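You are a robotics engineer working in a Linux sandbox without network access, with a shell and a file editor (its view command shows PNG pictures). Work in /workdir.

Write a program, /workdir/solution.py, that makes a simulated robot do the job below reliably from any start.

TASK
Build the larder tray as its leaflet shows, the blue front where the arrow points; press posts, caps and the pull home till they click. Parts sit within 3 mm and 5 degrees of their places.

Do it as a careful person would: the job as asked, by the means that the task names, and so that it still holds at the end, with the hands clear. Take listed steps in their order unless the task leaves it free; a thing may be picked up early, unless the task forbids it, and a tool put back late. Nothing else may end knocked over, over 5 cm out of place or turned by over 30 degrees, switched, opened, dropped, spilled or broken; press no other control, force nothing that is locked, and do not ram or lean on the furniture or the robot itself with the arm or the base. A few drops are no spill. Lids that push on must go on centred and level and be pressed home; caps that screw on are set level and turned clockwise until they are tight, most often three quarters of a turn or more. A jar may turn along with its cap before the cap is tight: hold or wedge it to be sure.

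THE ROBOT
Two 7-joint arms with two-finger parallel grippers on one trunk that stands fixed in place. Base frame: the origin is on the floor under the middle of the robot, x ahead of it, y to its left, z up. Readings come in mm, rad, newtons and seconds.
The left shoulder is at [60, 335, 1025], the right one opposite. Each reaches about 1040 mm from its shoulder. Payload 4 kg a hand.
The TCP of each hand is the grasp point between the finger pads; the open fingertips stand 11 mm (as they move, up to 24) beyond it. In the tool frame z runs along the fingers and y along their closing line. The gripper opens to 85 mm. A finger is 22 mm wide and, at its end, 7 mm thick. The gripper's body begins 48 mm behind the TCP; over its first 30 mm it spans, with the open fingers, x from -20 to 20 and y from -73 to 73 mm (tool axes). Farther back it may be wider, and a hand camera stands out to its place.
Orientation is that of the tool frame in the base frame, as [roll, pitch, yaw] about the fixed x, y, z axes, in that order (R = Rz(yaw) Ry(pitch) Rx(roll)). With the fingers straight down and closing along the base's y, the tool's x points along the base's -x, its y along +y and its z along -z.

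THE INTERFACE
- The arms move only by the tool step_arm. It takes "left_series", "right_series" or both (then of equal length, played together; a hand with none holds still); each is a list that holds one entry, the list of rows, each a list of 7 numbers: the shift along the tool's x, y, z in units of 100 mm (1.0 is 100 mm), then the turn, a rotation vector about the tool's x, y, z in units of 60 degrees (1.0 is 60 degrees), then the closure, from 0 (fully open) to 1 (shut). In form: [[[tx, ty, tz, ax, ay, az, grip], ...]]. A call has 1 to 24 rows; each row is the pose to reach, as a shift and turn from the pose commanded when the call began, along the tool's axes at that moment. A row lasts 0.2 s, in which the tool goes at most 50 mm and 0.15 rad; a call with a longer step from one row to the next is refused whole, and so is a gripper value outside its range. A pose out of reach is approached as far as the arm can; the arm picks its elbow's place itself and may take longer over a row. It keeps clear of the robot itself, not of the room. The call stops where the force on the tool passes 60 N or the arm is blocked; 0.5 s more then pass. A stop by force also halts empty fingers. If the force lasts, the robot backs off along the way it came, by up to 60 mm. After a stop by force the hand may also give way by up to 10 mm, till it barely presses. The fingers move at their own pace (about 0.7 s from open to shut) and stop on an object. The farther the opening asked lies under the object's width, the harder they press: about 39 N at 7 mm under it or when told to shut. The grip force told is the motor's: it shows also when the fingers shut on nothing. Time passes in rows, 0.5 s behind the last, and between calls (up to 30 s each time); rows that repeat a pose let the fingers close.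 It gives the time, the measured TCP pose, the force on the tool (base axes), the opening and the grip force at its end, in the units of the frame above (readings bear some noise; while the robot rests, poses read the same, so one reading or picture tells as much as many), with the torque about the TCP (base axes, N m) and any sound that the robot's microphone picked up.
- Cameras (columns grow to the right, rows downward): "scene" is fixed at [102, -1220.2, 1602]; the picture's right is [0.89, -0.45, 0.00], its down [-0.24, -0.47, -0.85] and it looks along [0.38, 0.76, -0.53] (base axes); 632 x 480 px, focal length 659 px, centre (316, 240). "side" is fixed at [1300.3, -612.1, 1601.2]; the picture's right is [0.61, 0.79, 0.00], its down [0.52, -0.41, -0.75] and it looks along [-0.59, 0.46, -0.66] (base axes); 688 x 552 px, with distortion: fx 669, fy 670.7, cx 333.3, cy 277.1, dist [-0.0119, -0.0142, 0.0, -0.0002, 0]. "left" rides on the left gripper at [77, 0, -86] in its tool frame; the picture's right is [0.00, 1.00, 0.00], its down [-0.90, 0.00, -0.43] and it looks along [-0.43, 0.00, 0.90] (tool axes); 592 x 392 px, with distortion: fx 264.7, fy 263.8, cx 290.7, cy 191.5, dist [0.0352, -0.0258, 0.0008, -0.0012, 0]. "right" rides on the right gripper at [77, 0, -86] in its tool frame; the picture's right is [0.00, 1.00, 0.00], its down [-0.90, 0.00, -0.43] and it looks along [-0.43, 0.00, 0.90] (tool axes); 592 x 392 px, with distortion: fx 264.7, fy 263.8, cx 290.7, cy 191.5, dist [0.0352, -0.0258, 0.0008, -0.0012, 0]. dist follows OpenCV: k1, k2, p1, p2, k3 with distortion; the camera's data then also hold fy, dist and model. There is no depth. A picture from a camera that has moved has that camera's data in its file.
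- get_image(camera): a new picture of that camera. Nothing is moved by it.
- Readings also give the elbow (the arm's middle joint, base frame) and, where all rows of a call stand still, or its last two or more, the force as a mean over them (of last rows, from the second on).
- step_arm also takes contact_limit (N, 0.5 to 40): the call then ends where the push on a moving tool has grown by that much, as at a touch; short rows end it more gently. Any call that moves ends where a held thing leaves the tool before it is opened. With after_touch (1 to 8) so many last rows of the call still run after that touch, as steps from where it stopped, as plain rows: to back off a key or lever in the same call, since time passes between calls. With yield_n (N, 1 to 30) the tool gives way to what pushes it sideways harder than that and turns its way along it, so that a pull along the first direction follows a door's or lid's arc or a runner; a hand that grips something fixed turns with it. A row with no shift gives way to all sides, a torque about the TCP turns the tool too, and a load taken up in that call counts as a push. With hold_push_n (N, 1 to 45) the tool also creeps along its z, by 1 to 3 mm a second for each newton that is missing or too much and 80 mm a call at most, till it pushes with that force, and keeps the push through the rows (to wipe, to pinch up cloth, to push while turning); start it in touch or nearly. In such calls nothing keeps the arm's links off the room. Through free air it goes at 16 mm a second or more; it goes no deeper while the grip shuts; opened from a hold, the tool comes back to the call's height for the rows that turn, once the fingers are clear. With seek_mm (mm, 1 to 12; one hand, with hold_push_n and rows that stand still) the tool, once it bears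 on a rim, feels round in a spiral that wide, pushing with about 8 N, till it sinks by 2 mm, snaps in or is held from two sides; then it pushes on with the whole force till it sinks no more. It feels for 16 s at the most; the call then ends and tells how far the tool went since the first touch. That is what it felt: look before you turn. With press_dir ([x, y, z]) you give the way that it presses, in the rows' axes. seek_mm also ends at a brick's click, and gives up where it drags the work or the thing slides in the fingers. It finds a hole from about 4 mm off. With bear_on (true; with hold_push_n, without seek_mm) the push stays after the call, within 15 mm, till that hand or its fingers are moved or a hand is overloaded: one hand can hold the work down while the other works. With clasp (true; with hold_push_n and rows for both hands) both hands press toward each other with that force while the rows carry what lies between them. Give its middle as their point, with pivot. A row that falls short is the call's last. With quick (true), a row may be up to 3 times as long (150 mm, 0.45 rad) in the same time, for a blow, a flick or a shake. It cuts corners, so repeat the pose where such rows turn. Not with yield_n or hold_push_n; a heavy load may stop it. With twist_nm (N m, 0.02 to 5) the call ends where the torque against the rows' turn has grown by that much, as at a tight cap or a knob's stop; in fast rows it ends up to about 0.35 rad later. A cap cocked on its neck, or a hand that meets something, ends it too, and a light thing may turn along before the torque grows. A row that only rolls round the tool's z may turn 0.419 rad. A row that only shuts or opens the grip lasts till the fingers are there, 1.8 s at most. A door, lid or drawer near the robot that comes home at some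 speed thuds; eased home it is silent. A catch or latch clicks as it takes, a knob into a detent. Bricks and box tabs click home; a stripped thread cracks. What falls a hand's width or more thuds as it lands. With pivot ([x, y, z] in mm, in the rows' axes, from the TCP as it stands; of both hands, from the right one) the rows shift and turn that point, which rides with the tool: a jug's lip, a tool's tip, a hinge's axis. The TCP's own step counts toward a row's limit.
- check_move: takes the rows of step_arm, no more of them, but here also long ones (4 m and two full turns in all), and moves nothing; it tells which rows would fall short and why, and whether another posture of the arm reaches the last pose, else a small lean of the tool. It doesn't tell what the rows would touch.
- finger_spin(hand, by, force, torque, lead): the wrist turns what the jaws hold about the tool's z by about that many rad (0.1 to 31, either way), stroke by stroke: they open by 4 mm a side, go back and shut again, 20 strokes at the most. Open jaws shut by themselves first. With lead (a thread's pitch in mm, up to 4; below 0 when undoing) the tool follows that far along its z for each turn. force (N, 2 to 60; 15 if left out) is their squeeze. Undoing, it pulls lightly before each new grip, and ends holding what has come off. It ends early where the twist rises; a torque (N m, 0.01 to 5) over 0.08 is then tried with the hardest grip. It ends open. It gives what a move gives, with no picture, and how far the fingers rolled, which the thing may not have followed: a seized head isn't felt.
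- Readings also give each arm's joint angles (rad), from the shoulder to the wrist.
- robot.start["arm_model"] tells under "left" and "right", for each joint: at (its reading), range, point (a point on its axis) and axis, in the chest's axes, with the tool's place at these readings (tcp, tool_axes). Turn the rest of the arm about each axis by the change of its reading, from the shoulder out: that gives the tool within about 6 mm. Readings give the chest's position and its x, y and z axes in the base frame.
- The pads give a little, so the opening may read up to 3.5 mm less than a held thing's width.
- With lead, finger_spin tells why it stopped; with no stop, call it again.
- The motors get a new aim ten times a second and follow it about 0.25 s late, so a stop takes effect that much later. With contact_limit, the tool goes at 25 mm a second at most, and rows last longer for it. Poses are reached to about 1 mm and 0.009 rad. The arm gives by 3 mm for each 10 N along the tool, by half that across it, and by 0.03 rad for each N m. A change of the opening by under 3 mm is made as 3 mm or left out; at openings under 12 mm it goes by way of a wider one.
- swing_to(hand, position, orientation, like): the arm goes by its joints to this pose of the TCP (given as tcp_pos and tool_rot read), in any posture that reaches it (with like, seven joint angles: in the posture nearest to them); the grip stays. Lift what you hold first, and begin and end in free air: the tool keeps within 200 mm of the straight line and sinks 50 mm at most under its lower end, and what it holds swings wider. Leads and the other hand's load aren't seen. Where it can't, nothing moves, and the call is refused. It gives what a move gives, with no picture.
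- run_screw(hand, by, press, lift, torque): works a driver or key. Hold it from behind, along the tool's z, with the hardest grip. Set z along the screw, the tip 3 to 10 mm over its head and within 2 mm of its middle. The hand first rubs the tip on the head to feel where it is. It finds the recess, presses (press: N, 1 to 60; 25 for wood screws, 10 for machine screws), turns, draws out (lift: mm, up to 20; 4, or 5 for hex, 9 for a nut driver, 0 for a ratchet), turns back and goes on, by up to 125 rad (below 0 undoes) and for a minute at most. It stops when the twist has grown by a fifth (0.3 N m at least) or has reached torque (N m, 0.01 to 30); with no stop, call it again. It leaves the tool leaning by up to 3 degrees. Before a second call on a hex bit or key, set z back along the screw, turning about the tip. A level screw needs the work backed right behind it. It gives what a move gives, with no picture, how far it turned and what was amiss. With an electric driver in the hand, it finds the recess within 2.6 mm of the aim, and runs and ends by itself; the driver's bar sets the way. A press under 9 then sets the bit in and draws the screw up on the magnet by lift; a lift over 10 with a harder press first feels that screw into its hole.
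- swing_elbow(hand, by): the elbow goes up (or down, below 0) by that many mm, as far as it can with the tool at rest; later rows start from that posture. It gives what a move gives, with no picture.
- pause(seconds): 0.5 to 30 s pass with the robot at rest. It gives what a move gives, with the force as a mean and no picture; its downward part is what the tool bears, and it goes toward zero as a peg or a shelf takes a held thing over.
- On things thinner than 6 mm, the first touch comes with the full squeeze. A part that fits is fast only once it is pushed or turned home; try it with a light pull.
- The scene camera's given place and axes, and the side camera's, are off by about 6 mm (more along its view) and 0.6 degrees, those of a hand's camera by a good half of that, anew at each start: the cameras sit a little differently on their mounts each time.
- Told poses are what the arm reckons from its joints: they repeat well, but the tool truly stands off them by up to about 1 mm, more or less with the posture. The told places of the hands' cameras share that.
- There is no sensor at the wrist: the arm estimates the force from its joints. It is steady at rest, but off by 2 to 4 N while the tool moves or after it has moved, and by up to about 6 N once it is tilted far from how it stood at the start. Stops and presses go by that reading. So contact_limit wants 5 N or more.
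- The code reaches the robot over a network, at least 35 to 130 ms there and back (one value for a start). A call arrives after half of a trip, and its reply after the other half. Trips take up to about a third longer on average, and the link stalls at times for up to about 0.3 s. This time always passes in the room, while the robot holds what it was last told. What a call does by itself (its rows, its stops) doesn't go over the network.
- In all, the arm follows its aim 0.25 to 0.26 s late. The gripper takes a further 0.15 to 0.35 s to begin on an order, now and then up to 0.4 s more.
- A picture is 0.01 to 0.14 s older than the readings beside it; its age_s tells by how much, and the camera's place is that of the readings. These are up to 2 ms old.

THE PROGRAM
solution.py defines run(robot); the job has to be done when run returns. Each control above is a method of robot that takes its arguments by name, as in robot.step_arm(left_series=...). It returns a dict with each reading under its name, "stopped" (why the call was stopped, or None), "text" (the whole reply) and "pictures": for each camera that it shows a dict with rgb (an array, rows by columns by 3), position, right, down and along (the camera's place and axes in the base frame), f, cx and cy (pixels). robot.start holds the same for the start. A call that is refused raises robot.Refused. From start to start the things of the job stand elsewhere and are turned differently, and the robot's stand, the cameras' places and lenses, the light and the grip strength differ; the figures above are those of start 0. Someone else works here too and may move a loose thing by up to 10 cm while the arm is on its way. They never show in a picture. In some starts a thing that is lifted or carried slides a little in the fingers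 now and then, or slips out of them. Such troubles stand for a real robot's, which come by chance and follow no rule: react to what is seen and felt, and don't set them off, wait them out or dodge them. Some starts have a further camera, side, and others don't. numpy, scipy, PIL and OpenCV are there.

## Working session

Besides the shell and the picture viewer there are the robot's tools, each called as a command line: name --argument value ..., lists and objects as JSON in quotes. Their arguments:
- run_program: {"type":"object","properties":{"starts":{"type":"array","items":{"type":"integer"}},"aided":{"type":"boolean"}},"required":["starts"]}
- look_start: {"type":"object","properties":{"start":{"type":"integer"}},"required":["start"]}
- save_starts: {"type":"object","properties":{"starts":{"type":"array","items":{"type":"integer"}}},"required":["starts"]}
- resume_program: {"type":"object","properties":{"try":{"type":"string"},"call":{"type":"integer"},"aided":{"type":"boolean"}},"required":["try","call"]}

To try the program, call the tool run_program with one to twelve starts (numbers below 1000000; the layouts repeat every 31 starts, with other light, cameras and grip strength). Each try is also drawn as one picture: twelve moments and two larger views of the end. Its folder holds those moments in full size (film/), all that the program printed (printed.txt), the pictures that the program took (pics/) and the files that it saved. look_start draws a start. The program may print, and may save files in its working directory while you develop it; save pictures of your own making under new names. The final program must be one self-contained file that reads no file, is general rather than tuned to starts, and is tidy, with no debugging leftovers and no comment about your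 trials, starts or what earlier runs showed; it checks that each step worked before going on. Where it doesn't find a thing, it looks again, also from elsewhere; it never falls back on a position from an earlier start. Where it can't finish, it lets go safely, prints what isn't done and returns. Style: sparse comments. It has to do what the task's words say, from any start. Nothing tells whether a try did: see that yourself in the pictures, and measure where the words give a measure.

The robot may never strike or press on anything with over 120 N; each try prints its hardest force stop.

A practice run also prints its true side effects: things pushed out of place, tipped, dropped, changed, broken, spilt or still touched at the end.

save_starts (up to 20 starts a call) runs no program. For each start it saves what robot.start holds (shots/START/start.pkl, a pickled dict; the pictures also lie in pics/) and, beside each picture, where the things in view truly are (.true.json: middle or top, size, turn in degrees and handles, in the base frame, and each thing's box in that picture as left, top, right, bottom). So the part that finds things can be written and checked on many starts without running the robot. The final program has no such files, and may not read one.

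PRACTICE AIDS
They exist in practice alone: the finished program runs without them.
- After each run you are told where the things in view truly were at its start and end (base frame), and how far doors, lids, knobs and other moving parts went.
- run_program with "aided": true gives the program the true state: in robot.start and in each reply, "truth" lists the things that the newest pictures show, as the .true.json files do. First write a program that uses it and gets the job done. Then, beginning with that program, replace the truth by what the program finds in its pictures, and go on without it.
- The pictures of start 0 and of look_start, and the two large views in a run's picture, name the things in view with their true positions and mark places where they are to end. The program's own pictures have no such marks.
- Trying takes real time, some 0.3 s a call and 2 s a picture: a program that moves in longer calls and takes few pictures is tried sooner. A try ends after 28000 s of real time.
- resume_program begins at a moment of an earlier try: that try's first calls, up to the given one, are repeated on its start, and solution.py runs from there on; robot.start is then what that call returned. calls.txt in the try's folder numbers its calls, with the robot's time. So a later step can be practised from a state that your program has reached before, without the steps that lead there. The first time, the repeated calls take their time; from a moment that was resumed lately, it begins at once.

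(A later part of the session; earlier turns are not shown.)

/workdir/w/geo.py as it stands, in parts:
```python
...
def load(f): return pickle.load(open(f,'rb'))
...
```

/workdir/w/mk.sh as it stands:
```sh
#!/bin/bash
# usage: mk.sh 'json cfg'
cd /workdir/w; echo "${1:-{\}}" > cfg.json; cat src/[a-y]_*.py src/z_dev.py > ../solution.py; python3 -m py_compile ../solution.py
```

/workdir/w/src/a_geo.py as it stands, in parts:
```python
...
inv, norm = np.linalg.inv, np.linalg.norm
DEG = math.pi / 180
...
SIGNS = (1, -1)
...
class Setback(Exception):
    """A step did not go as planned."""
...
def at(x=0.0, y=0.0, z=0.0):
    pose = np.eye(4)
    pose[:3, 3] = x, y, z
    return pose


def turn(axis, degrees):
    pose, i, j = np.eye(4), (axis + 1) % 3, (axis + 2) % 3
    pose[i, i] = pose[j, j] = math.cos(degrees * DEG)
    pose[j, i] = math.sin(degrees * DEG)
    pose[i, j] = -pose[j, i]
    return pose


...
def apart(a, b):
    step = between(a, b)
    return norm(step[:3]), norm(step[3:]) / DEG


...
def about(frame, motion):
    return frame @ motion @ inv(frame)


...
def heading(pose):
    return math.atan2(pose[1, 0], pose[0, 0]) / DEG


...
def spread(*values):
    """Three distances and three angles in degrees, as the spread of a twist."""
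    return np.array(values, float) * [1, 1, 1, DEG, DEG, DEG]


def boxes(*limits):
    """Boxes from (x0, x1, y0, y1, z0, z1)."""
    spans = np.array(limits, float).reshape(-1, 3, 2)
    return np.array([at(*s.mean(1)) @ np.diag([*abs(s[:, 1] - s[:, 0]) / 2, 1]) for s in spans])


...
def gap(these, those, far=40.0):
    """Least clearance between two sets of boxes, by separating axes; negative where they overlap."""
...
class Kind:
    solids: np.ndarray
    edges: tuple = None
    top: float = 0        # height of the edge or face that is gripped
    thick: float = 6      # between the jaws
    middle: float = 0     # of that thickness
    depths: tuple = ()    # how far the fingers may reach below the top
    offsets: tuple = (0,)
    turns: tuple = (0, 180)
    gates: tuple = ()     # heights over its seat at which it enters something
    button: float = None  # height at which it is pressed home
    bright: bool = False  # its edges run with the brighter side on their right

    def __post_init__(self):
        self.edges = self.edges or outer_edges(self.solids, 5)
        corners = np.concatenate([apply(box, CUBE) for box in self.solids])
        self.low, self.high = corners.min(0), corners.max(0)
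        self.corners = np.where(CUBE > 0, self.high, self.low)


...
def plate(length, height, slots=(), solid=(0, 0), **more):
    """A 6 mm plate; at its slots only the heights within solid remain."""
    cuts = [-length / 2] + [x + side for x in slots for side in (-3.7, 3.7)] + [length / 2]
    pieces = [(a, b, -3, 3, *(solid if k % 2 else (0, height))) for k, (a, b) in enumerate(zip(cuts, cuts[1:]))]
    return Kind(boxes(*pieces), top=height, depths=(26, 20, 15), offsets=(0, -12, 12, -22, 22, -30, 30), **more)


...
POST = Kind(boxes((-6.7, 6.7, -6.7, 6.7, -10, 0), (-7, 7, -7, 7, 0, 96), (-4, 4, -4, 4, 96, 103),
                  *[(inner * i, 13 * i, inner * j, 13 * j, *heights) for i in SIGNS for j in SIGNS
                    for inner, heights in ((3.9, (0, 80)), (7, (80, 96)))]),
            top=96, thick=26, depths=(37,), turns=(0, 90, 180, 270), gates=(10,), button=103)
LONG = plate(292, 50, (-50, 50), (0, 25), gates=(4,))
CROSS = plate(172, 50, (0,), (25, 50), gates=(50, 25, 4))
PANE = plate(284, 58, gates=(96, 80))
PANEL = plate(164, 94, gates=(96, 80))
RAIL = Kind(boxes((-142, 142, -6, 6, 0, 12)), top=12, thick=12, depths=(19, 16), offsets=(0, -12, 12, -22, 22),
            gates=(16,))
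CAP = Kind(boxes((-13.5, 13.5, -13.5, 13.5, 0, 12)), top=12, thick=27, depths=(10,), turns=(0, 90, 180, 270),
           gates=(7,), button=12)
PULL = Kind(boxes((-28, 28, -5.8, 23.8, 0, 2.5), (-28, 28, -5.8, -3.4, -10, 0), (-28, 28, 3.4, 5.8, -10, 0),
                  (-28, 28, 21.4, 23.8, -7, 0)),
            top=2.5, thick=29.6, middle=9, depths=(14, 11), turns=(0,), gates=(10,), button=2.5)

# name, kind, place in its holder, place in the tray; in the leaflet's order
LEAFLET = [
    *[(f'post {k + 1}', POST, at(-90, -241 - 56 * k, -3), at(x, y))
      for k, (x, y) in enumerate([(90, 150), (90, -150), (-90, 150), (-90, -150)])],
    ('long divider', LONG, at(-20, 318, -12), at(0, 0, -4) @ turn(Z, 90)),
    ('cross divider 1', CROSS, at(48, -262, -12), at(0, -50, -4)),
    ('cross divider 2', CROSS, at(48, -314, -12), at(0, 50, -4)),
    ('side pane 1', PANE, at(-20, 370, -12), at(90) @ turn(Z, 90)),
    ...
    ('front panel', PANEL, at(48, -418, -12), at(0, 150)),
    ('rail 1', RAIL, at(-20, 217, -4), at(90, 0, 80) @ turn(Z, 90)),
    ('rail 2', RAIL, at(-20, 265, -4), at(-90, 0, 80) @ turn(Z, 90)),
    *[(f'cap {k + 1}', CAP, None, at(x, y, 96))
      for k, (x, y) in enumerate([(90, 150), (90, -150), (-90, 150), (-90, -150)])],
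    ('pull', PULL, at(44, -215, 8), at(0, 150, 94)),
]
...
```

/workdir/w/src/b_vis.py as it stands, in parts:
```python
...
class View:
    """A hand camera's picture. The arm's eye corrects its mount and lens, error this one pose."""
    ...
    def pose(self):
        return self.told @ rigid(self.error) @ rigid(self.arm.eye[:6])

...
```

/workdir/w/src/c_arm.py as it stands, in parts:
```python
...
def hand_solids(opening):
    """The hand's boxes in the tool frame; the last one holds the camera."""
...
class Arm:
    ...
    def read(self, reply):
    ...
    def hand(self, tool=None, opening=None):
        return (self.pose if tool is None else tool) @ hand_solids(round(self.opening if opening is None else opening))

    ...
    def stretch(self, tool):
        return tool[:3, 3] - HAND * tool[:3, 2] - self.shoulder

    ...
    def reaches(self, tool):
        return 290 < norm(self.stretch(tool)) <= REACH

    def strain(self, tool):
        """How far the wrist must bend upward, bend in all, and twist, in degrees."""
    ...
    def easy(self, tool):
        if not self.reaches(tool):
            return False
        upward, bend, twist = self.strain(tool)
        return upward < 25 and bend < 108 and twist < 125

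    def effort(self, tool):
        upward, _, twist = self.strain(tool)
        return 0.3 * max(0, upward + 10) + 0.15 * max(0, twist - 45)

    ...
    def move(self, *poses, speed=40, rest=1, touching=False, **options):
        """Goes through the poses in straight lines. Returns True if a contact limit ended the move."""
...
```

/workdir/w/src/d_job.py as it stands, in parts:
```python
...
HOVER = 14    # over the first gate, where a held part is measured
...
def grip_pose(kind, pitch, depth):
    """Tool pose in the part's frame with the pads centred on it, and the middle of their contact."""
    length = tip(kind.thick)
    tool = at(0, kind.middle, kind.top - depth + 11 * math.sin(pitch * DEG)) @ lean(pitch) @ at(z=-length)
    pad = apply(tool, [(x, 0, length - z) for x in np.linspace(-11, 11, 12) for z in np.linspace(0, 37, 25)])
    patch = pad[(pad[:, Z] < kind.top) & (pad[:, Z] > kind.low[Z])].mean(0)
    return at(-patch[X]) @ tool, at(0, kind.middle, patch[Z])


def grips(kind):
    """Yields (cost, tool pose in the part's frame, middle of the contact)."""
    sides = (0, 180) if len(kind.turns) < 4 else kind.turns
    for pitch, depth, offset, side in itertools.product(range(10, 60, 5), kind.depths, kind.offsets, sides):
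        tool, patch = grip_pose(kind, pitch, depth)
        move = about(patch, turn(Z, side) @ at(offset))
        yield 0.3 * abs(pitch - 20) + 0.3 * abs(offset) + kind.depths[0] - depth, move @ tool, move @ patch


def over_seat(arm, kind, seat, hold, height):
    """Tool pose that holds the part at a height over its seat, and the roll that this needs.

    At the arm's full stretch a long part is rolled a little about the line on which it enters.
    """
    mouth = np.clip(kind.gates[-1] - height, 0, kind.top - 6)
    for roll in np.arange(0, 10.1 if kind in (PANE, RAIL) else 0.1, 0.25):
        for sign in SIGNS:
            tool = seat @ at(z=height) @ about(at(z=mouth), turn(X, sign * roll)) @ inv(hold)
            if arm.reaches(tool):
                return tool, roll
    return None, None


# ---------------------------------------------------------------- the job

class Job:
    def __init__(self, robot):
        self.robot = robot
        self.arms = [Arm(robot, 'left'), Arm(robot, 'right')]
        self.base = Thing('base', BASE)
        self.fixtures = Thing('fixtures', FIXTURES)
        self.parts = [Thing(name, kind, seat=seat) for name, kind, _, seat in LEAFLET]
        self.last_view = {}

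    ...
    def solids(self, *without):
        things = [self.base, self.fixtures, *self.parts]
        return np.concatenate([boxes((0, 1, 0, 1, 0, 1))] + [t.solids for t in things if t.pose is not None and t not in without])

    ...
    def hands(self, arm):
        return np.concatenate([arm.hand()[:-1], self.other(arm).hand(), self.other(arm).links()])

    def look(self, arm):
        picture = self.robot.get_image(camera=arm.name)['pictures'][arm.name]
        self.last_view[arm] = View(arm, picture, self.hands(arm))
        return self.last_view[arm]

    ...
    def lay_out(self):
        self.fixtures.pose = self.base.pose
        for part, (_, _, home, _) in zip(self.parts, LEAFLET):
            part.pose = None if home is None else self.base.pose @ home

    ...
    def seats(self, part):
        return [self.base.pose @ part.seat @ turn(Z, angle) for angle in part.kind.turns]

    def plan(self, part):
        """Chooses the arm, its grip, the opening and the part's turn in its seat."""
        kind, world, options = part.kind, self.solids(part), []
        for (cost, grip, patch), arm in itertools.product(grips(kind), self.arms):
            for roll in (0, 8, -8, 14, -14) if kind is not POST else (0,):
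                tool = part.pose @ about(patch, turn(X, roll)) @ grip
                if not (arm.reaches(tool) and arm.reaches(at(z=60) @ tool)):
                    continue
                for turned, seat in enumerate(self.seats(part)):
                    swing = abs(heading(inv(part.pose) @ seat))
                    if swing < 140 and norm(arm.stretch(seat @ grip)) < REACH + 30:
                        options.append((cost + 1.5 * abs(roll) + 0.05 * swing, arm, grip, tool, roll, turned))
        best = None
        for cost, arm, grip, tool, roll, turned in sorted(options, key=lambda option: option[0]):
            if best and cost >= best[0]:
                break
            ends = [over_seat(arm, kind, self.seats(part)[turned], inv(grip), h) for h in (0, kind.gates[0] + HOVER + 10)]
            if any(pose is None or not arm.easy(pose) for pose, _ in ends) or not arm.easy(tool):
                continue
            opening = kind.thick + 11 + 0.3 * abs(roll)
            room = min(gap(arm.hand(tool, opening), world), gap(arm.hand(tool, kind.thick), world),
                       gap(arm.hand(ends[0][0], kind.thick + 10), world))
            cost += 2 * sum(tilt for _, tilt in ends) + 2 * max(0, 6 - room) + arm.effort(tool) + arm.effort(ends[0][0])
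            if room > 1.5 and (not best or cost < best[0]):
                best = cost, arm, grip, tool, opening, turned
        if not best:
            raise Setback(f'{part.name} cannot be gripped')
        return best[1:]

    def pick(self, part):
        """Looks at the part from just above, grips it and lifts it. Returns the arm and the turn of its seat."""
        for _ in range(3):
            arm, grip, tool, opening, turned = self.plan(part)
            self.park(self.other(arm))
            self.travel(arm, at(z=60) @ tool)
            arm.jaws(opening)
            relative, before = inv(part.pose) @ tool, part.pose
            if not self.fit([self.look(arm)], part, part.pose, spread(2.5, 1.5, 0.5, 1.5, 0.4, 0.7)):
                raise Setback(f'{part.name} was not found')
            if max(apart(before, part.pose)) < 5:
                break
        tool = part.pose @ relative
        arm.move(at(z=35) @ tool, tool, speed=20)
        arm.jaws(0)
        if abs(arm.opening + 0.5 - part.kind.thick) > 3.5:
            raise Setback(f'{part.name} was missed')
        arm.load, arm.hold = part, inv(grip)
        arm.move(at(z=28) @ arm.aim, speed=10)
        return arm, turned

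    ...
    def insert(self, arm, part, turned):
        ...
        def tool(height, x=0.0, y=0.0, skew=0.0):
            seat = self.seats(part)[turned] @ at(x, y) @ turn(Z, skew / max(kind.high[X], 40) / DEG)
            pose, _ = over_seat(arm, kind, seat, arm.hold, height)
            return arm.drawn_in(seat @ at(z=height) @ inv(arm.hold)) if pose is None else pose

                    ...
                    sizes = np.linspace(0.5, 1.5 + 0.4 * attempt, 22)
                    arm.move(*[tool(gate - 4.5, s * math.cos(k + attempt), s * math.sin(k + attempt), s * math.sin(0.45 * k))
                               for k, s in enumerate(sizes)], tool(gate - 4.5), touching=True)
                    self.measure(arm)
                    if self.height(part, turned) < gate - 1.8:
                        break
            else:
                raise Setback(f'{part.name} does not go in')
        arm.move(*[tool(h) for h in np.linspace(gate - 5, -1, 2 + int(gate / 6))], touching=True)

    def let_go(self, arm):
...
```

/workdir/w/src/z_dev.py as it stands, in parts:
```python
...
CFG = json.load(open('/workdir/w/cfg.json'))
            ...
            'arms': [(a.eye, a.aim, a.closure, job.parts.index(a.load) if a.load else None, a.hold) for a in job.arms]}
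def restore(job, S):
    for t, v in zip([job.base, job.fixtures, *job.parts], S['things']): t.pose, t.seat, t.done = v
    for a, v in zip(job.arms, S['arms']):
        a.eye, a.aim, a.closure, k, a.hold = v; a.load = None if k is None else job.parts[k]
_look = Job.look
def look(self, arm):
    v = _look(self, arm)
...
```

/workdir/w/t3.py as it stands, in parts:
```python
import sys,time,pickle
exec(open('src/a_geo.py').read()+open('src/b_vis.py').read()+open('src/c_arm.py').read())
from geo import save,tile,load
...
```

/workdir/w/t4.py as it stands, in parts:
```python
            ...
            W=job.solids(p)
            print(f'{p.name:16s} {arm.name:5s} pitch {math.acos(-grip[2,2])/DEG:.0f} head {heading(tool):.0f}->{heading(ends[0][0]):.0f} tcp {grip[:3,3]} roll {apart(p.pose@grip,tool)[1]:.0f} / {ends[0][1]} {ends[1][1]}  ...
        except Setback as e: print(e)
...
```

View /workdir/w/a.png

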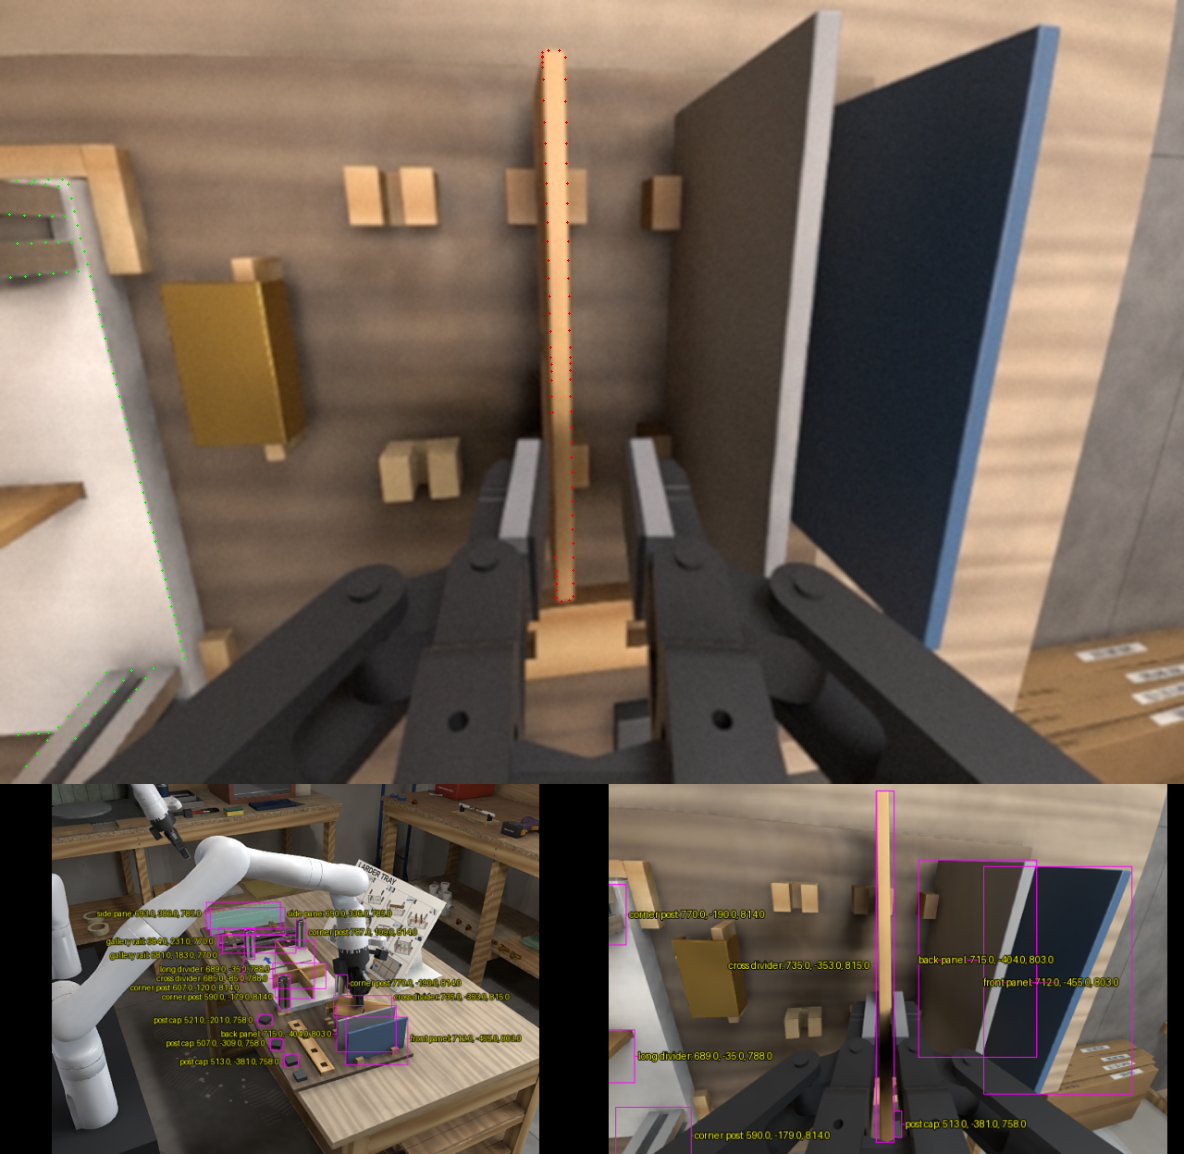

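```bash
cd /workdir/w; cat > t5.py <<'E'
import sys,time,pickle,glob
exec(''.join(open(f).read() for f in sorted(glob.glob('src/[a-y]_*.py'))))
np.set_printoptions(precision=1,suppress=True,linewidth=200)
class Rb: start=pickle.load(open('../shots/0/start.pkl','rb'))
job=Job(Rb); job.base.pose=at(715,-30,768); job.lay_out()
for p in job.parts[:6]: p.pose=job.seats(p)[0]; p.done=True
p=job.parts[6]; W=job.solids(p); arm=job.arms[1]
for depth in (26,20,15,12,10):
  for pitch in (0,5,10,15,20,25):
    tool,patch=grip_pose(p.kind,pitch,depth); out=[]
    for off in (-30,-22,22,30):
        g=about(patch,at(off))@tool; t=p.pose@g
        H=arm.hand(t,14); gs=[gap(h[None],W) for h in H]
        out.append(f'{min(gs):5.1f}(#{np.argmin(gs)}) {gap(arm.hand(t,6),W):5.1f} seat {gap(arm.hand(job.seats(p)[0]@g,14),W):4.1f} r{norm(arm.stretch(t)):.0f}/{norm(arm.stretch(job.seats(p)[0]@g)):.0f}')
    print(depth,pitch,' | '.join(out))
print(hand_solids(14)[:5,:3,3]); 
E
python3 t5.py
```

```text
26 0  -3.5(#2)  -2.0 seat 11.8 r679/723 |  -3.5(#2)  -2.0 seat  8.0 r687/730 |  -3.5(#2)  -2.0 seat  8.0 r730/768 |  -3.5(#2)  -2.0 seat 11.8 r738/775
26 5  -3.8(#2)  -2.3 seat 14.8 r651/699 |  -3.8(#2)  -2.3 seat  6.8 r659/706 |  -3.8(#2)  -2.3 seat  6.9 r703/744 |  -3.8(#2)  -2.3 seat 10.9 r711/751
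26 10  -4.3(#2)  -2.9 seat 13.8 r623/675 |  -4.3(#2)  -2.9 seat  5.8 r631/682 |  -4.3(#2)  -2.9 seat  5.9 r675/719 |  -4.3(#2)  -2.9 seat  9.7 r683/726
26 15  -5.1(#2)  -3.8 seat 12.8 r596/651 |  -5.1(#2)  -3.8 seat  4.8 r604/658 |  -5.1(#2)  -3.8 seat  4.8 r647/695 |  -5.1(#2)  -3.8 seat  8.2 r655/702
26 20  -6.3(#2)  -5.1 seat 12.0 r568/628 |  -6.3(#2)  -5.1 seat  4.0 r576/635 |  -6.3(#2)  -5.1 seat  3.6 r620/671 |  -6.3(#2)  -5.1 seat  6.4 r628/678
26 25  -7.7(#2)  -6.7 seat 11.2 r541/606 |  -7.7(#2)  -6.7 seat  3.2 r549/612 |  -7.7(#2)  -6.7 seat  2.4 r593/649 |  -7.7(#2)  -6.7 seat  4.4 r601/655
20 0  -0.5(#2)   1.4 seat 16.0 r680/724 |  -0.5(#2)   1.4 seat  8.0 r688/730 |  -0.5(#2)   1.4 seat  8.0 r731/769 |  -0.5(#2)   1.4 seat 16.0 r739/776
20 5  -0.7(#2)   1.1 seat 15.0 r652/699 |  -0.7(#2)   1.1 seat  7.0 r660/706 |  -0.7(#2)   1.1 seat  7.3 r703/744 |  -0.7(#2)   1.1 seat 15.2 r711/751
20 10  -1.2(#2)   0.5 seat 14.2 r624/675 |  -1.2(#2)   0.5 seat  6.2 r632/682 |  -1.2(#2)   0.5 seat  6.5 r675/720 |  -1.2(#2)   0.5 seat 14.4 r683/727
20 15  -2.0(#2)  -0.4 seat 13.4 r596/652 |  -2.0(#2)  -0.4 seat  5.4 r604/658 |  -2.0(#2)  -0.4 seat  5.8 r647/695 |  -2.0(#2)  -0.4 seat 13.5 r655/702
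20 20  -3.1(#2)  -1.5 seat 12.9 r568/628 |  -3.1(#2)  -1.5 seat  4.9 r576/635 |  -3.1(#2)  -1.5 seat  4.8 r620/671 |  -3.1(#2)  -1.5 seat 12.3 r628/678
20 25  -4.4(#2)  -3.1 seat 12.3 r541/606 |  -4.4(#2)  -3.1 seat  4.3 r549/612 |  -4.4(#2)  -3.1 seat  4.0 r593/648 |  -4.4(#2)  -3.1 seat 10.4 r601/655
15 0   2.1(#2)   4.2 seat 16.0 r680/724 |   2.1(#2)   4.2 seat  8.0 r688/731 |   2.1(#2)   4.2 seat  8.0 r732/770 |   2.1(#2)   4.2 seat 16.0 r740/777
15 5   1.8(#2)   3.9 seat 15.2 r652/700 |   1.8(#2)   3.9 seat  7.2 r660/707 |   1.8(#2)   3.9 seat  7.6 r704/745 |   1.8(#2)   3.9 seat 15.6 r712/752
15 10   1.3(#2)   3.4 seat 14.5 r624/676 |   1.3(#2)   3.4 seat  6.5 r632/683 |   1.3(#2)   3.4 seat  7.0 r676/720 |   1.3(#2)   3.4 seat 14.9 r684/727
15 15   0.6(#2)   2.5 seat 13.8 r596/652 |   0.6(#2)   2.5 seat  5.8 r604/659 |   0.6(#2)   2.5 seat  6.7 r648/696 |   0.6(#2)   2.5 seat 14.4 r656/703
15 20  -0.4(#2)   1.4 seat 13.5 r568/628 |  -0.4(#2)   1.4 seat  5.5 r576/635 |  -0.4(#2)   1.4 seat  6.0 r620/672 |  -0.4(#2)   1.4 seat 13.5 r628/678
15 25  -1.7(#2)  -0.0 seat 13.0 r541/606 |  -1.7(#2)  -0.0 seat  5.0 r549/612 |  -1.7(#2)  -0.0 seat  5.5 r593/648 |  -1.7(#2)  -0.0 seat 12.8 r600/655
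12 0   3.6(#2)   5.9 seat 16.0 r681/725 |   3.6(#2)   5.9 seat  8.0 r689/732 |   3.6(#2)   5.9 seat  8.0 r732/770 |   3.6(#2)   5.9 seat 16.0 r740/777
12 5   3.4(#2)   5.6 seat 15.2 r653/700 |   3.4(#2)   5.6 seat  7.2 r661/707 |   3.4(#2)   5.6 seat  7.8 r704/745 |   3.4(#2)   5.6 seat 15.7 r712/752
12 10   2.9(#2)   5.1 seat 14.6 r625/676 |   2.9(#2)   5.1 seat  6.6 r633/683 |   2.9(#2)   5.1 seat  7.4 r676/720 |   2.9(#2)   5.1 seat 15.3 r684/727
12 15   2.2(#2)   4.3 seat 13.9 r597/652 |   2.2(#2)   4.3 seat  5.9 r605/659 |   2.2(#2)   4.3 seat  7.4 r648/696 |   2.2(#2)   4.3 seat 15.1 r656/703
12 20   1.2(#2)   3.2 seat 13.6 r569/629 |   1.2(#2)   3.2 seat  5.6 r577/635 |   1.2(#2)   3.2 seat  6.9 r620/672 |   1.2(#2)   3.2 seat 14.5 r628/679
12 25  -0.1(#2)   1.8 seat 12.9 r541/606 |  -0.1(#2)   1.8 seat  4.9 r549/613 |  -0.1(#2)   1.8 seat  6.8 r593/649 |  -0.1(#2)   1.8 seat 14.0 r601/655
10 0   4.6(#2)   7.0 seat 16.0 r681/725 |   4.6(#2)   7.0 seat  8.0 r689/732 |   4.6(#2)   7.0 seat  8.0 r733/770 |   4.6(#2)   7.0 seat 16.0 r741/777
10 5   4.4(#2)   6.8 seat 15.2 r653/701 |   4.4(#2)   6.8 seat  7.2 r661/708 |   4.4(#2)   6.8 seat  8.0 r705/746 |   4.4(#2)   6.8 seat 15.9 r712/753
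10 10   3.9(#2)   6.2 seat 14.6 r625/676 |   3.9(#2)   6.2 seat  6.6 r633/683 |   3.9(#2)   6.2 seat  7.8 r676/721 |   3.9(#2)   6.2 seat 15.7 r684/728
10 15   3.2(#2)   5.5 seat 13.8 r597/653 |   3.2(#2)   5.5 seat  5.8 r605/659 |   3.2(#2)   5.5 seat  7.9 r648/696 |   3.2(#2)   5.5 seat 15.7 r656/703
10 20   2.3(#2)   4.4 seat 13.4 r569/629 |   2.3(#2)   4.4 seat  5.4 r577/636 |   2.3(#2)   4.4 seat  7.7 r620/672 |   2.3(#2)   4.4 seat 15.3 r628/679
10 25   1.0(#2)   3.0 seat 12.6 r542/607 |   1.0(#2)   3.0 seat  4.6 r550/613 |   1.0(#2)   3.0 seat  8.0 r594/649 |   1.0(#2)   3.0 seat 15.2 r601/656
[[  0.   11.    5.5]
 [  0.   23.2  -2. ]
 [  0.   45.  -45.6]
 [  0.   13.8 -45.8]
 [  0.   43.8 -75.4]]
```

```bash
cd /workdir/runs/012_start0; cut -c1-180 moves.txt | sed -n 9,24p; python3 - <<'E'
import pickle,glob,numpy as np
np.set_printoptions(precision=1,suppress=True)
for f in sorted(glob.glob('p02[01]*.pkl')):
    d=pickle.load(open(f,'rb'))
    if d['arm']=='right':
        T=d['tool']; p=np.array(d['pic']['position']); print(f,T[:3,3],(np.linalg.inv(T)@np.r_[p,1])[:3],d['pic'].get('age_s'))
E
```

```text
201 320.1 step_arm l 1 p [500.0, 419.5, 1045.7] f [-1.5, -1.5, 1.7] w 84.8 0.2 q [-1.02  0.13 -0.81  1.86 -0.    0.76  0.23] e [  80  377 1443] 
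202 323.3 step_arm l 13 p [648.5, 35.0, 910.3] f [-4.0, -3.6, 0.3] w 84.8 0.0 q [-0.47  1.09 -1.06  1.79  0.35 -0.02  0.77] e [ 386  505 1226] 
205 325.3 step_arm r 2 p [681.6, -80.2, 877.8] f [-0.2, -0.3, -0.6] w 6.0 37.4 q [ 0.56  0.79  0.22  1.31 -0.03  0.74 -0.42] e [ 316 -176 1321] 
206 326.7 step_arm r 4 p [681.0, -79.7, 865.4] f [1.8, -0.8, -1.1] w 6.0 37.6 q [ 0.56  0.8   0.22  1.32 -0.03  0.71 -0.42] e [ 320 -173 1316] 
207 328.5 step_arm r 6 p [680.8, -79.3, 858.8] f [1.6, -2.0, 0.3] w 6.0 38.1 q [ 0.56  0.81  0.21  1.33 -0.03  0.69 -0.41] e [ 322 -173 1314] 
210 331.2 step_arm r 5 p [680.7, -79.9, 841.1] f [2.7, 0.0, -0.9] w 6.0 37.3 q [ 0.56  0.83  0.21  1.35 -0.03  0.65 -0.41] e [ 328 -170 1307] 
211 333.0 step_arm r 6 p [681.3, -80.5, 836.4] f [-1.1, -2.0, 2.5] w 6.0 37.2 q [ 0.56  0.84  0.21  1.36 -0.03  0.62 -0.42] e [ 328 -168 1306] 
214 335.5 step_arm r 4 p [682.3, -80.7, 824.6] f [0.7, -1.7, 0.6] w 6.0 36.8 q [ 0.56  0.85  0.21  1.36 -0.04  0.6  -0.42] e [ 334 -167 1300] 
215 337.4 step_arm r 6 p [681.8, -80.9, 817.1] f [-1.7, -0.4, 1.0] w 6.0 37.8 q [ 0.55  0.87  0.21  1.37 -0.04  0.59 -0.42] e [ 336 -166 1297] 
218 339.2 step_arm r 2 p [682.4, -81.0, 824.6] f [-0.1, -1.9, -2.3] w 6.0 37.1 q [ 0.55  0.85  0.21  1.36 -0.04  0.6  -0.42] e [ 334 -167 1300] 
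219 340.4 step_arm r 3 p [681.2, -79.6, 821.1] f [1.2, 0.3, -0.2] w 6.0 37.3 q [ 0.56  0.86  0.21  1.36 -0.04  0.61 -0.42] e [ 335 -165 1298] 
220 342.3 step_arm r 6 p [680.8, -80.4, 813.0] f [-1.6, 0.4, 1.5] w 6.0 37.4 q [ 0.56  0.87  0.21  1.36 -0.04  0.59 -0.42] e [ 337 -164 1294] 
223 344.3 step_arm r 3 p [680.9, -80.4, 813.0] f [-1.4, 0.6, 1.0] w 6.0 36.9 q [ 0.56  0.87  0.21  1.36 -0.04  0.59 -0.42] e [ 337 -164 1294] 
224 345.6 step_arm r 1 p [680.8, -80.5, 813.0] f [-1.3, 0.7, 1.1] w 16.1 0.1 q [ 0.56  0.87  0.21  1.36 -0.04  0.59 -0.42] e [ 337 -164 1294] 
225 347.2 step_arm r 5 p [681.2, -80.1, 863.1] f [1.2, -0.1, -0.3] w 16.1 0.1 q [ 0.56  0.8   0.21  1.32 -0.03  0.7  -0.41] e [ 321 -174 1316] 
228 351.8 step_arm l 13 p [499.8, 420.6, 1044.7] f [-1.8, -1.1, 0.6] w 84.8 0.1 q [-1.03  0.14 -0.83  1.86  0.    0.76  0.23] e [  81  379 1442] 
p0204.pkl [681.8 -79.2 878.3] [ 77.7   0.2 -86.2] 0.115
p0209.pkl [680.8 -79.3 858.8] [ 77.5   0.4 -86.7] 0.101
p0213.pkl [681.3 -80.5 836.4] [ 76.   -0.6 -83.3] 0.123
p0217.pkl [681.8 -80.9 817.1] [ 77.3   0.2 -86.2] 0.109
```

```bash
cd /workdir/w; python3 - <<'E'
p='src/a_geo.py'; s=open(p).read()
s=s.replace("""    middle: float = 0     # of that thickness
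""","")
s=s.replace("""    offsets: tuple = (0,)
    turns""","""    offsets: tuple = (0,)
    rolls: tuple = (0,)   # of the hand against the part that its holder allows
    turns""")
s=s.replace("""    return Kind(boxes(*pieces), top=height, depths=(26, 20, 15), offsets=(0, -12, 12, -22, 22, -30, 30), **more)""",
"""    return Kind(boxes(*pieces), top=height, depths=(26, 20, 15, 12), offsets=(0, -12, 12, -22, 22, -30, 30),
                rolls=(0, -1.5, 1.5), **more)""")
s=s.replace("gates=(4,))","gates=(5,))").replace("gates=(50, 25, 4))","gates=(50, 25, 5))")
s=s.replace("at(0, 0, -4) @ turn(Z, 90)","at(0, 0, -5) @ turn(Z, 90)").replace("at(0, -50, -4)","at(0, -50, -5)").replace("at(0, 50, -4)","at(0, 50, -5)")
s=s.replace("""            gates=(16,))
CAP""","""            rolls=(0, -8, 8), gates=(16,))
CAP""")
s=s.replace("""           gates=(7,), button=12)""","""           rolls=(0, -8, 8, -14, 14), gates=(7,), button=12)""")
a=s.index("PULL = Kind"); b=s.index("# name, kind")
s=s[:a]+"""PULL = Kind(boxes((-14.8, 14.8, -28, 28, 0, 2.5), (-14.8, -12.4, -28, 28, -10, 0), (-5.6, -3.2, -28, 28, -10, 0),
                  (12.4, 14.8, -28, 28, -7, 0)),
            top=2.5, thick=56, depths=(16, 13, 10), offsets=(0, -4, 4, -8, 8, -12, 12), turns=(0,), gates=(10,), button=2.5)

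"""+s[b:]
s=s.replace("('pull', PULL, at(44, -215, 8), at(0, 150, 94)),","('pull', PULL, at(44, -206, 8) @ turn(Z, 90), at(0, 159, 94) @ turn(Z, 90)),")
s=s.replace("('rail 1', RAIL, at(-20, 217, -4)","('rail 1', RAIL, at(-20, 265, -4)").replace("('rail 2', RAIL, at(-20, 265, -4)","('rail 2', RAIL, at(-20, 217, -4)")
open(p,'w').write(s)
p='src/d_job.py'; s=open(p).read()
s=s.replace("at(0, kind.middle, kind.top","at(0, 0, kind.top").replace("at(0, kind.middle, patch[Z])","at(z=patch[Z])")
s=s.replace("for roll in (0, 8, -8, 14, -14) if kind is not POST else (0,):","for roll in kind.rolls:")
s=s.replace("opening = kind.thick + 11 + 0.3 * abs(roll)","opening = kind.thick + 9 + 0.3 * abs(roll)").replace("kind.thick + 10","kind.thick + 9")
s=s.replace("""        picture = self.robot.get_image(camera=arm.name)['pictures'][arm.name]
        self.last_view[arm] = View(arm, picture, self.hands(arm))""","""        reply = self.robot.get_image(camera=arm.name)
        for each in self.arms:
            each.read(reply)
        self.last_view[arm] = View(arm, reply['pictures'][arm.name], self.hands(arm))""")
s=s.replace("spread(2.5, 1.5, 0.5, 1.5, 0.4, 0.7)","spread(2.5, 1.5, 0.3, 0, 0, 0.7)")
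s=s.replace("""        if abs(arm.opening + 0.5 - part.kind.thick) > 3.5:
            raise Setback(f'{part.name} was missed')
        arm.load, arm.hold = part, inv(grip)
        arm.move(at(z=28) @ arm.aim, speed=10)
""","""        if not -3.5 < arm.opening - part.kind.thick < 1:
            raise Setback(f'{part.name} was missed')
        arm.load, arm.hold = part, inv(grip)
        if arm.move(at(z=28) @ arm.aim, speed=10, contact_limit=8):
            raise Setback(f'{part.name} is stuck')
""")
open(p,'w').write(s)
s=open('t4.py').read().replace("thick+10","thick+9"); open('t4.py','w').write(s)
E
python3 t4.py -130 -80 -30 20 70 | grep -v "^cap\|^post" | cut -c1-170
```

```text
yc -130
long divider     left  pitch 30 head 0->-90 tcp [-5.4  0.  50.7] roll 0 / 0.0 0.0 strain [-9.5 12.7 13.8] [-56.1  71.1  43.5] room 10.4 19.0 0.1s
cross divider 1  right pitch 20 head 0->0 tcp [-33.7   0.   50.7] roll 0 / 0.0 0.0 strain [-31.1  31.2   5.3] [-28.4  29.   13.9] room 10.0 12.0 0.2s
cross divider 2  right pitch 15 head 0->-0 tcp [-25.9   0.   64.5] roll 2 / 0.0 0.0 strain [-44.4  44.5   9.6] [-45.8  46.5  21.1] room 3.6 5.9 0.8s
side pane 1      right pitch 40 head 0->94 tcp [-6.5  0.  57.8] roll 0 / 4.25 6.25 strain [-40.6  56.   31. ] [-48.9  82.1  56.8] room 10.5 18.2 1.0s
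side pane 2      left  pitch 20 head 0->-90 tcp [-3.7  0.  58.7] roll 0 / 0.0 0.0 strain [-26.6  26.7   3.7] [-55.1  60.5  47. ] room 36.0 25.4 0.1s
back panel       right pitch 20 head 0->0 tcp [-3.7  0.  94.7] roll 0 / 0.0 0.0 strain [-44.2  44.7  12.6] [-35.6  35.7   4.3] room 16.7 23.0 0.1s
front panel      right pitch 20 head 0->0 tcp [-3.7  0.  94.7] roll 0 / 0.0 0.0 strain [-47.1  47.9  16.1] [-52.4  54.5  25.7] room 40.0 23.0 0.1s
rail 1           right pitch 35 head 0->94 tcp [-7.7  0.  19.4] roll 0 / 5.25 6.0 strain [-28.8  39.3  33.2] [-54.2  83.   58.3] room 5.2 14.8 0.6s
rail 2           left  pitch 20 head 3->-90 tcp [-5.4  0.  22.8] roll 8 / 0.0 0.0 strain [-26.   26.   22.3] [-59.5  65.4  46. ] room 5.7 18.2 0.3s
pull             right pitch 20 head 90->90 tcp [8.2 0.  9.1] roll 0 / 0.0 0.0 strain [-67.6  79.8  82.6] [-68.6  79.6  51.7] room 5.5 5.5 0.1s
yc -80
long divider     left  pitch 25 head 0->-90 tcp [-4.6  0.  50.8] roll 0 / 0.0 0.0 strain [-17.1  17.7   8.8] [-59.4  70.9  49.2] room 11.6 19.0 0.1s
cross divider 1  right pitch 20 head 0->0 tcp [-33.7   0.   50.7] roll 0 / 0.0 0.0 strain [-30.6  30.6   1. ] [-30.9  31.9  18. ] room 10.0 12.0 0.1s
cross divider 2  right pitch 15 head 0->-0 tcp [-25.9   0.   64.5] roll 2 / 0.0 0.0 strain [-43.4  43.4   5.6] [-49.7  50.6  24.5] room 3.6 5.9 0.7s
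side pane 1      right pitch 50 head -2->96 tcp [-18.5   0.   56.1] roll 2 / 5.0 5.75 strain [-31.8  56.2  30.2] [-38.5  80.8  50.9] room 7.5 5.4 0.5s
side pane 2      left  pitch 20 head 0->-90 tcp [-3.7  0.  58.7] roll 0 / 0.0 0.0 strain [-26.4  26.4   0.9] [-51.6  57.1  51.2] room 36.0 25.4 0.1s
back panel       right pitch 20 head 0->0 tcp [-3.7  0.  94.7] roll 0 / 0.0 0.0 strain [-42.2  42.4   9. ] [-36.6  36.9   8.6] room 16.7 23.0 0.1s
front panel      right pitch 20 head 0->0 tcp [-3.7  0.  94.7] roll 0 / 0.0 0.0 strain [-44.3  44.8  12.7] [-58.5  61.1  27.8] room 40.0 23.0 0.1s
rail 1           right pitch 40 head 0->94 tcp [-8.7  0.  18.8] roll 0 / 5.25 6.0 strain [-28.1  43.1  33.8] [-49.   81.2  52.9] room 5.2 14.8 0.6s
rail 2           left  pitch 20 head 3->-90 tcp [-5.4  0.  22.8] roll 8 / 0.0 0.0 strain [-23.8  23.9  18.1] [-56.1  62.   50.3] room 5.7 18.2 0.4s
pull             right pitch 30 head 90->90 tcp [6.7 0.  9.3] roll 0 / 0.0 0.0 strain [-58.5  80.2  75.3] [-57.   73.4  45.3] room 4.7 4.7 0.1s
yc -30
long divider     left  pitch 20 head 0->-90 tcp [-3.7  0.  50.7] roll 0 / 0.0 0.0 strain [-25.6  25.7   4. ] [-63.   71.2  54.7] room 12.5 19.0 0.1s
cross divider 1  right pitch 20 head 0->0 tcp [-33.7   0.   50.7] roll 0 / 0.0 0.0 strain [-30.7  30.8   3.3] [-34.1  35.5  21.8] room 10.0 12.0 0.1s
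cross divider 2  right pitch 15 head 0->-0 tcp [-25.9   0.   64.5] roll 2 / 0.0 0.0 strain [-43.   43.    1.4] [-54.5  55.7  27.4] room 3.6 5.9 0.7s
side pane 1      left  pitch 45 head 0->-98 tcp [-6.6  0.  57.1] roll 0 / 7.75 8.5 strain [23.7 23.7  1.2] [-41.4  71.1  48.2] room 8.7 15.0 0.7s
side pane 2      left  pitch 20 head 0->-90 tcp [-3.7  0.  58.7] roll 0 / 0.0 0.0 strain [-26.9  27.    5.6] [-49.1  54.9  55.6] room 36.0 25.4 0.1s
back panel       right pitch 20 head 0->0 tcp [-3.7  0.  94.7] roll 0 / 0.0 0.0 strain [-40.9  40.9   5.2] [-38.4  38.8  12.7] room 16.7 23.0 0.1s
front panel      right pitch 25 head 0->0 tcp [-4.6  0.  94.8] roll 0 / 0.0 0.0 strain [-32.3  32.8   9.2] [-55.4  60.2  29. ] room 40.0 23.0 0.1s
rail 1           right pitch 50 head 0->97 tcp [-8.8  0.  17.2] roll 0 / 5.5 6.0 strain [-21.4  46.8  32.9] [-38.5  79.1  45.8] room 5.1 14.7 0.6s
rail 2           left  pitch 20 head 3->-90 tcp [-5.4  0.  22.8] roll 8 / 0.0 0.0 strain [-22.4  22.7  13.7] [-53.7  59.9  54.7] room 5.7 18.2 0.4s
pull             right pitch 35 head 90->90 tcp [6.2 0.  9.2] roll 0 / 0.0 0.0 strain [-52.8  78.4  70.3] [-53.   72.8  39.5] room 4.2 4.2 0.1s
yc 20
long divider     left  pitch 20 head 0->-90 tcp [-3.7  0.  50.7] roll 0 / 0.0 0.0 strain [-25.4  25.4   0.7] [-60.4  68.3  59.3] room 12.5 19.0 0.1s
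cross divider 1  right pitch 20 head 0->0 tcp [-33.7   0.   50.7] roll 0 / 0.0 0.0 strain [-31.7  31.8   7.5] [-38.   39.8  25.2] room 10.0 12.0 0.2s
cross divider 2  right pitch 15 head 0->-0 tcp [-25.9   0.   64.5] roll 2 / 0.0 0.0 strain [-43.4  43.5   2.7] [-60.7  62.3  29.9] room 3.6 5.9 0.7s
side pane 1      left  pitch 35 head 0->-95 tcp [-6.   0.  58.3] roll 0 / 6.75 8.75 strain [2.3 4.9 6.3] [-52.3  74.2  54. ] room 12.0 19.7 1.1s
side pane 2      left  pitch 20 head 0->-90 tcp [-3.7  0.  58.7] roll 0 / 0.0 0.0 strain [-28.2  28.5  10.1] [-47.6  53.7  60.2] room 36.0 25.4 0.1s
back panel       right pitch 20 head 0->0 tcp [-3.7  0.  94.7] roll 0 / 0.0 0.0 strain [-40.3  40.3   1.3] [-40.7  41.6  16.5] room 16.7 23.0 0.1s
front panel      right pitch 35 head 0->-0 tcp [-6.   0.  94.3] roll 0 / 0.0 0.0 strain [-11.2  12.    5.7] [-43.5  53.6  29.5] room 40.0 23.0 0.1s
rail 1           right pitch 55 head 0->100 tcp [-8.3  0.  16.1] roll 0 / 7.0 7.25 strain [-24.6  54.6  28.4] [-32.6  75.5  42.6] room 4.9 14.5 0.4s
rail 2           left  pitch 20 head 3->-90 tcp [-5.4  0.  22.8] roll 8 / 0.0 0.0 strain [-21.7  22.5   9. ] [-52.3  58.7  59.2] room 5.7 18.2 0.3s
pull             right pitch 45 head 90->90 tcp [ 5.7  0.  11.4] roll 0 / 0.0 0.0 strain [-43.1  78.8  63.4] [-41.6  67.7  33.5] room 5.3 5.3 0.1s
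yc 70
long divider     left  pitch 20 head 0->-90 tcp [-3.7  0.  50.7] roll 0 / 0.0 0.0 strain [-25.9  26.    5.4] [-58.9  66.8  63.7] room 12.5 19.0 0.1s
cross divider 1  right pitch 20 head 0->0 tcp [-33.7   0.   50.7] roll 0 / 0.0 0.0 strain [-33.3  33.7  11.6] [-42.7  44.8  28.1] room 10.0 12.0 0.2s
cross divider 2  right pitch 20 head 1->0 tcp [-27.3   0.   64.7] roll 2 / 0.0 0.0 strain [-34.5  34.9   6.9] [-57.8  61.1  31.5] room 2.7 5.6 0.6s
side pane 1      left  pitch 30 head 0->-93 tcp [-5.4  0.  58.7] roll 0 / 5.75 8.25 strain [-9.1 11.2 10.8] [-58.   77.4  58.4] room 13.2 21.7 1.5s
side pane 2      left  pitch 20 head 0->-90 tcp [-3.7  0.  58.7] roll 0 / 0.0 0.0 strain [-30.2  30.8  14.4] [-46.9  53.2  65. ] room 36.0 25.4 0.1s
back panel       right pitch 20 head 0->0 tcp [-3.7  0.  94.7] roll 0 / 0.0 0.0 strain [-40.4  40.4   2.7] [-43.8  45.   19.9] room 16.7 23.0 0.1s
front panel      right pitch 45 head 0->0 tcp [-6.6  0.  93.1] roll 0 / 0.0 0.0 strain [9.6 9.7 1.7] [-33.9  52.   28.8] room 40.0 22.6 0.1s
rail 1           left  pitch 35 head 0->-94 tcp [-7.7  0.  19.4] roll 0 / 6.0 6.75 strain [7.4 7.4 0.5] [-53.9  79.7  55.1] room 5.2 14.7 0.4s
rail 2           left  pitch 20 head 3->-90 tcp [-5.4  0.  22.8] roll 8 / 0.0 0.0 strain [-21.9  23.3   4.3] [-51.6  58.3  64. ] room 5.7 18.2 0.3s
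pull             right pitch 55 head 90->90 tcp [ 4.5  0.  13. ] roll 0 / 0.0 0.0 strain [-33.3  79.7  56.6] [-30.8  64.2  27.3] room 5.7 5.7 0.1s
```

```bash
cd /workdir/w; python3 - <<'E'
p='src/a_geo.py'; s=open(p).read()
s=s.replace("""    button: float = None""","""    play: float = 0       # across its last gate, if it may go in leaning
    button: float = None""")
s=s.replace("PANE = plate(284, 58, gates=(96, 80))","PANE = plate(284, 58, gates=(96, 80), play=2.2)")
s=s.replace("rolls=(0, -8, 8), gates=(16,))","rolls=(0, -8, 8), gates=(16,), play=1.6)")
open(p,'w').write(s)
p='src/d_job.py'; s=open(p).read()
a=s.index("def over_seat"); b=s.index("# ---------------------------------------------------------------- the job")
s=s[:a]+'''def over_seat(arm, kind, seat, hold, height):
    """Tool pose that holds the part at a height over its seat, or None if that is out of reach.

    At the arm's full stretch a long part leans towards the robot, as far as its play allows.
    """
    engaged = np.clip(kind.gates[-1] - height, 0, kind.top)
    for roll in np.arange(0, math.atan2(kind.play, max(engaged, 12)) / DEG + 0.01, 0.25):
        for sign in SIGNS:
            tool = seat @ at(z=height) @ about(at(z=engaged / 2), turn(X, sign * roll)) @ inv(hold)
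            if arm.reaches(tool):
                return tool
    return None


def release_height(arm, kind, seat, hold, world):
    """How far down the hand can go with the part; a pane slides the rest of the way in its grooves."""
    for height in range(0, 66 if kind is PANE else 1, 3):
        tool = over_seat(arm, kind, seat, hold, height)
        if tool is not None and gap(arm.hand(tool, kind.thick + 9), world) > (5 if kind is PANE else 1.5):
            return height
    return None


'''+s[b:]
a=s.index("            ends = [over_seat"); b=s.index("        if not best:")
s=s[:a]+'''            seat, opening = self.seats(part)[turned], kind.thick + 9 + 0.3 * abs(roll)
            hover = over_seat(arm, kind, seat, inv(grip), kind.gates[0] + HOVER + 10)
            if hover is None or not arm.easy(hover) or not arm.easy(tool):
                continue
            room = min(gap(arm.hand(tool, opening), world), gap(arm.hand(tool, kind.thick), world))
            height = release_height(arm, kind, seat, inv(grip), world) if room > 1.5 else None
            if height is None:
                continue
            last = over_seat(arm, kind, seat, inv(grip), height)
            room = min(room, gap(arm.hand(last, kind.thick + 9), world))
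            cost += (0.5 * height + 3 * apart(seat @ grip, last)[1] + 2 * max(0, 6 - room)
                     + arm.effort(tool) + arm.effort(last))
            if not best or cost < best[0]:
                best = cost, arm, grip, tool, opening, turned
'''+s[b:]
s=s.replace("""            pose, _ = over_seat(arm, kind, seat, arm.hold, height)""","""            pose = over_seat(arm, kind, seat, arm.hold, height)""")
s=s.replace("""        arm.move(*[tool(h) for h in np.linspace(gate - 5, -1, 2 + int(gate / 6))], touching=True)
""","""        end = release_height(arm, kind, self.seats(part)[turned], arm.hold, self.solids(part))
        end = end or (-1 if kind is not PANE or end == 0 else gate - 12)
        arm.move(*[tool(h) for h in np.linspace(gate - 5, end, 2 + int((gate - end) / 5))], touching=True)
""")
s=s.replace("range(10, 60, 5), kind.depths","range(10, 65, 5), kind.depths")
open(p,'w').write(s)
p='src/c_arm.py'; s=open(p).read()
s=s.replace("return upward < 25 and","return upward < 50 and").replace("0.3 * max(0, upward + 10)","0.15 * max(0, upward + 10)")
open(p,'w').write(s)
s=open('t4.py').read()
a=s.index("            ends="); b=s.index("        except")
s=s[:a]+'''            W=job.solids(p); S=job.seats(p)[turned]; h=release_height(arm,p.kind,S,inv(grip),W); e=over_seat(arm,p.kind,S,inv(grip),h); hv=over_seat(arm,p.kind,S,inv(grip),p.kind.gates[0]+HOVER)
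            print(f'{p.name:16s} {arm.name:5s} pitch {math.acos(-grip[2,2])/DEG:.0f} head {heading(tool):.0f}->{heading(e):.0f} tcp {grip[:3,3]} roll {apart(p.pose@grip,tool)[1]:.0f} / {apart(S@grip,hv)[1]:.1f} {apart(S@grip,e)[1]:.1f} h {h} strain {np.array(arm.strain(tool))} {np.array(arm.strain(e))} room {gap(arm.hand(tool,op),W):.1f} {gap(arm.hand(e,p.kind.thick+9),W):.1f} {time.time()-t:.1f}s')
'''+s[b:]
open('t4.py','w').write(s)
E
python3 t4.py -130 -80 -30 20 70 | grep  "^yc\|pane 1\|rail 1\|cannot" | cut -c1-180
```

```text
yc -130
side pane 1      right pitch 40 head 0->94 tcp [-6.5  0.  57.8] roll 0 / 6.3 4.8 h 54 strain [-40.6  56.   31. ] [-49.5  84.7  54.8] room 10.5 40.0 5.7s
rail 1           right pitch 30 head 0->93 tcp [-7.1  0.  19.7] roll 0 / 6.5 5.5 h 0 strain [-37.2  44.3  32.8] [-59.3  82.7  60.8] room 5.2 14.8 0.6s
yc -80
side pane 1      right pitch 50 head -2->95 tcp [-18.5   0.   56.1] roll 2 / 5.8 4.5 h 54 strain [-31.8  56.2  30.2] [-39.3  84.   47.5] room 7.5 40.0 2.6s
rail 1           right pitch 40 head 0->94 tcp [-8.7  0.  18.8] roll 0 / 6.0 5.2 h 0 strain [-28.1  43.1  33.8] [-49.   81.2  52.9] room 5.2 14.8 0.5s
yc -30
side pane 1      left  pitch 50 head 0->-98 tcp [-6.5  0.  56.1] roll 0 / 7.8 6.7 h 63 strain [34.2 34.3  1.3] [-38.3  75.5  42.7] room 6.5 40.0 3.7s
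rail 1           right pitch 45 head 0->96 tcp [-8.9  0.  18.1] roll 0 / 6.5 5.8 h 0 strain [-28.8  48.5  32.7] [-43.6  78.5  48.2] room 5.1 14.7 0.5s
yc 20
side pane 1      left  pitch 40 head 0->-95 tcp [-6.5  0.  57.8] roll 0 / 7.8 6.2 h 60 strain [12.4 13.4  6.7] [-49.1  78.5  49.1] room 10.5 40.0 5.6s
rail 1           left  pitch 45 head 0->-96 tcp [-8.9  0.  18.1] roll 0 / 6.7 6.0 h 0 strain [27.6 28.1  5.6] [-43.5  77.8  47.8] room 5.1 14.7 0.6s
yc 70
side pane 1      left  pitch 45 head 0->-95 tcp [-6.6  0.  57.1] roll 0 / 6.2 4.8 h 54 strain [20.3 23.1 12.7] [-44.2  82.   48.9] room 8.7 40.0 7.8s
rail 1           left  pitch 35 head 0->-94 tcp [-7.7  0.  19.4] roll 0 / 6.8 6.0 h 0 strain [7.4 7.4 0.5] [-53.9  79.7  55.1] room 5.2 14.7 0.6s
```

```bash
cd /workdir/w; python3 - <<'E'
p='src/z_dev.py'; s=open(p).read()
s=s.replace("""def restore(job, S):
    for t, v in zip([job.base, job.fixtures, *job.parts], S['things']): t.pose, t.seat, t.done = v
""","""def restore(job, S):
    for t, v in zip([job.base, job.fixtures, *job.parts], S['things']): t.pose, t.done = v[0], v[2]
    if CFG.get('relay'):
        for part, (_, _, home, _) in zip(job.parts, LEAFLET):
            if not part.done and home is not None: part.pose = job.base.pose @ home
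""")
open(p,'w').write(s)
E
./mk.sh '{"skip":["cap 1","cap 2","cap 3","cap 4"],"relay":1,"state":"/workdir/runs/012_start0/s0227.pkl"}'
```

```text
(no output)
```

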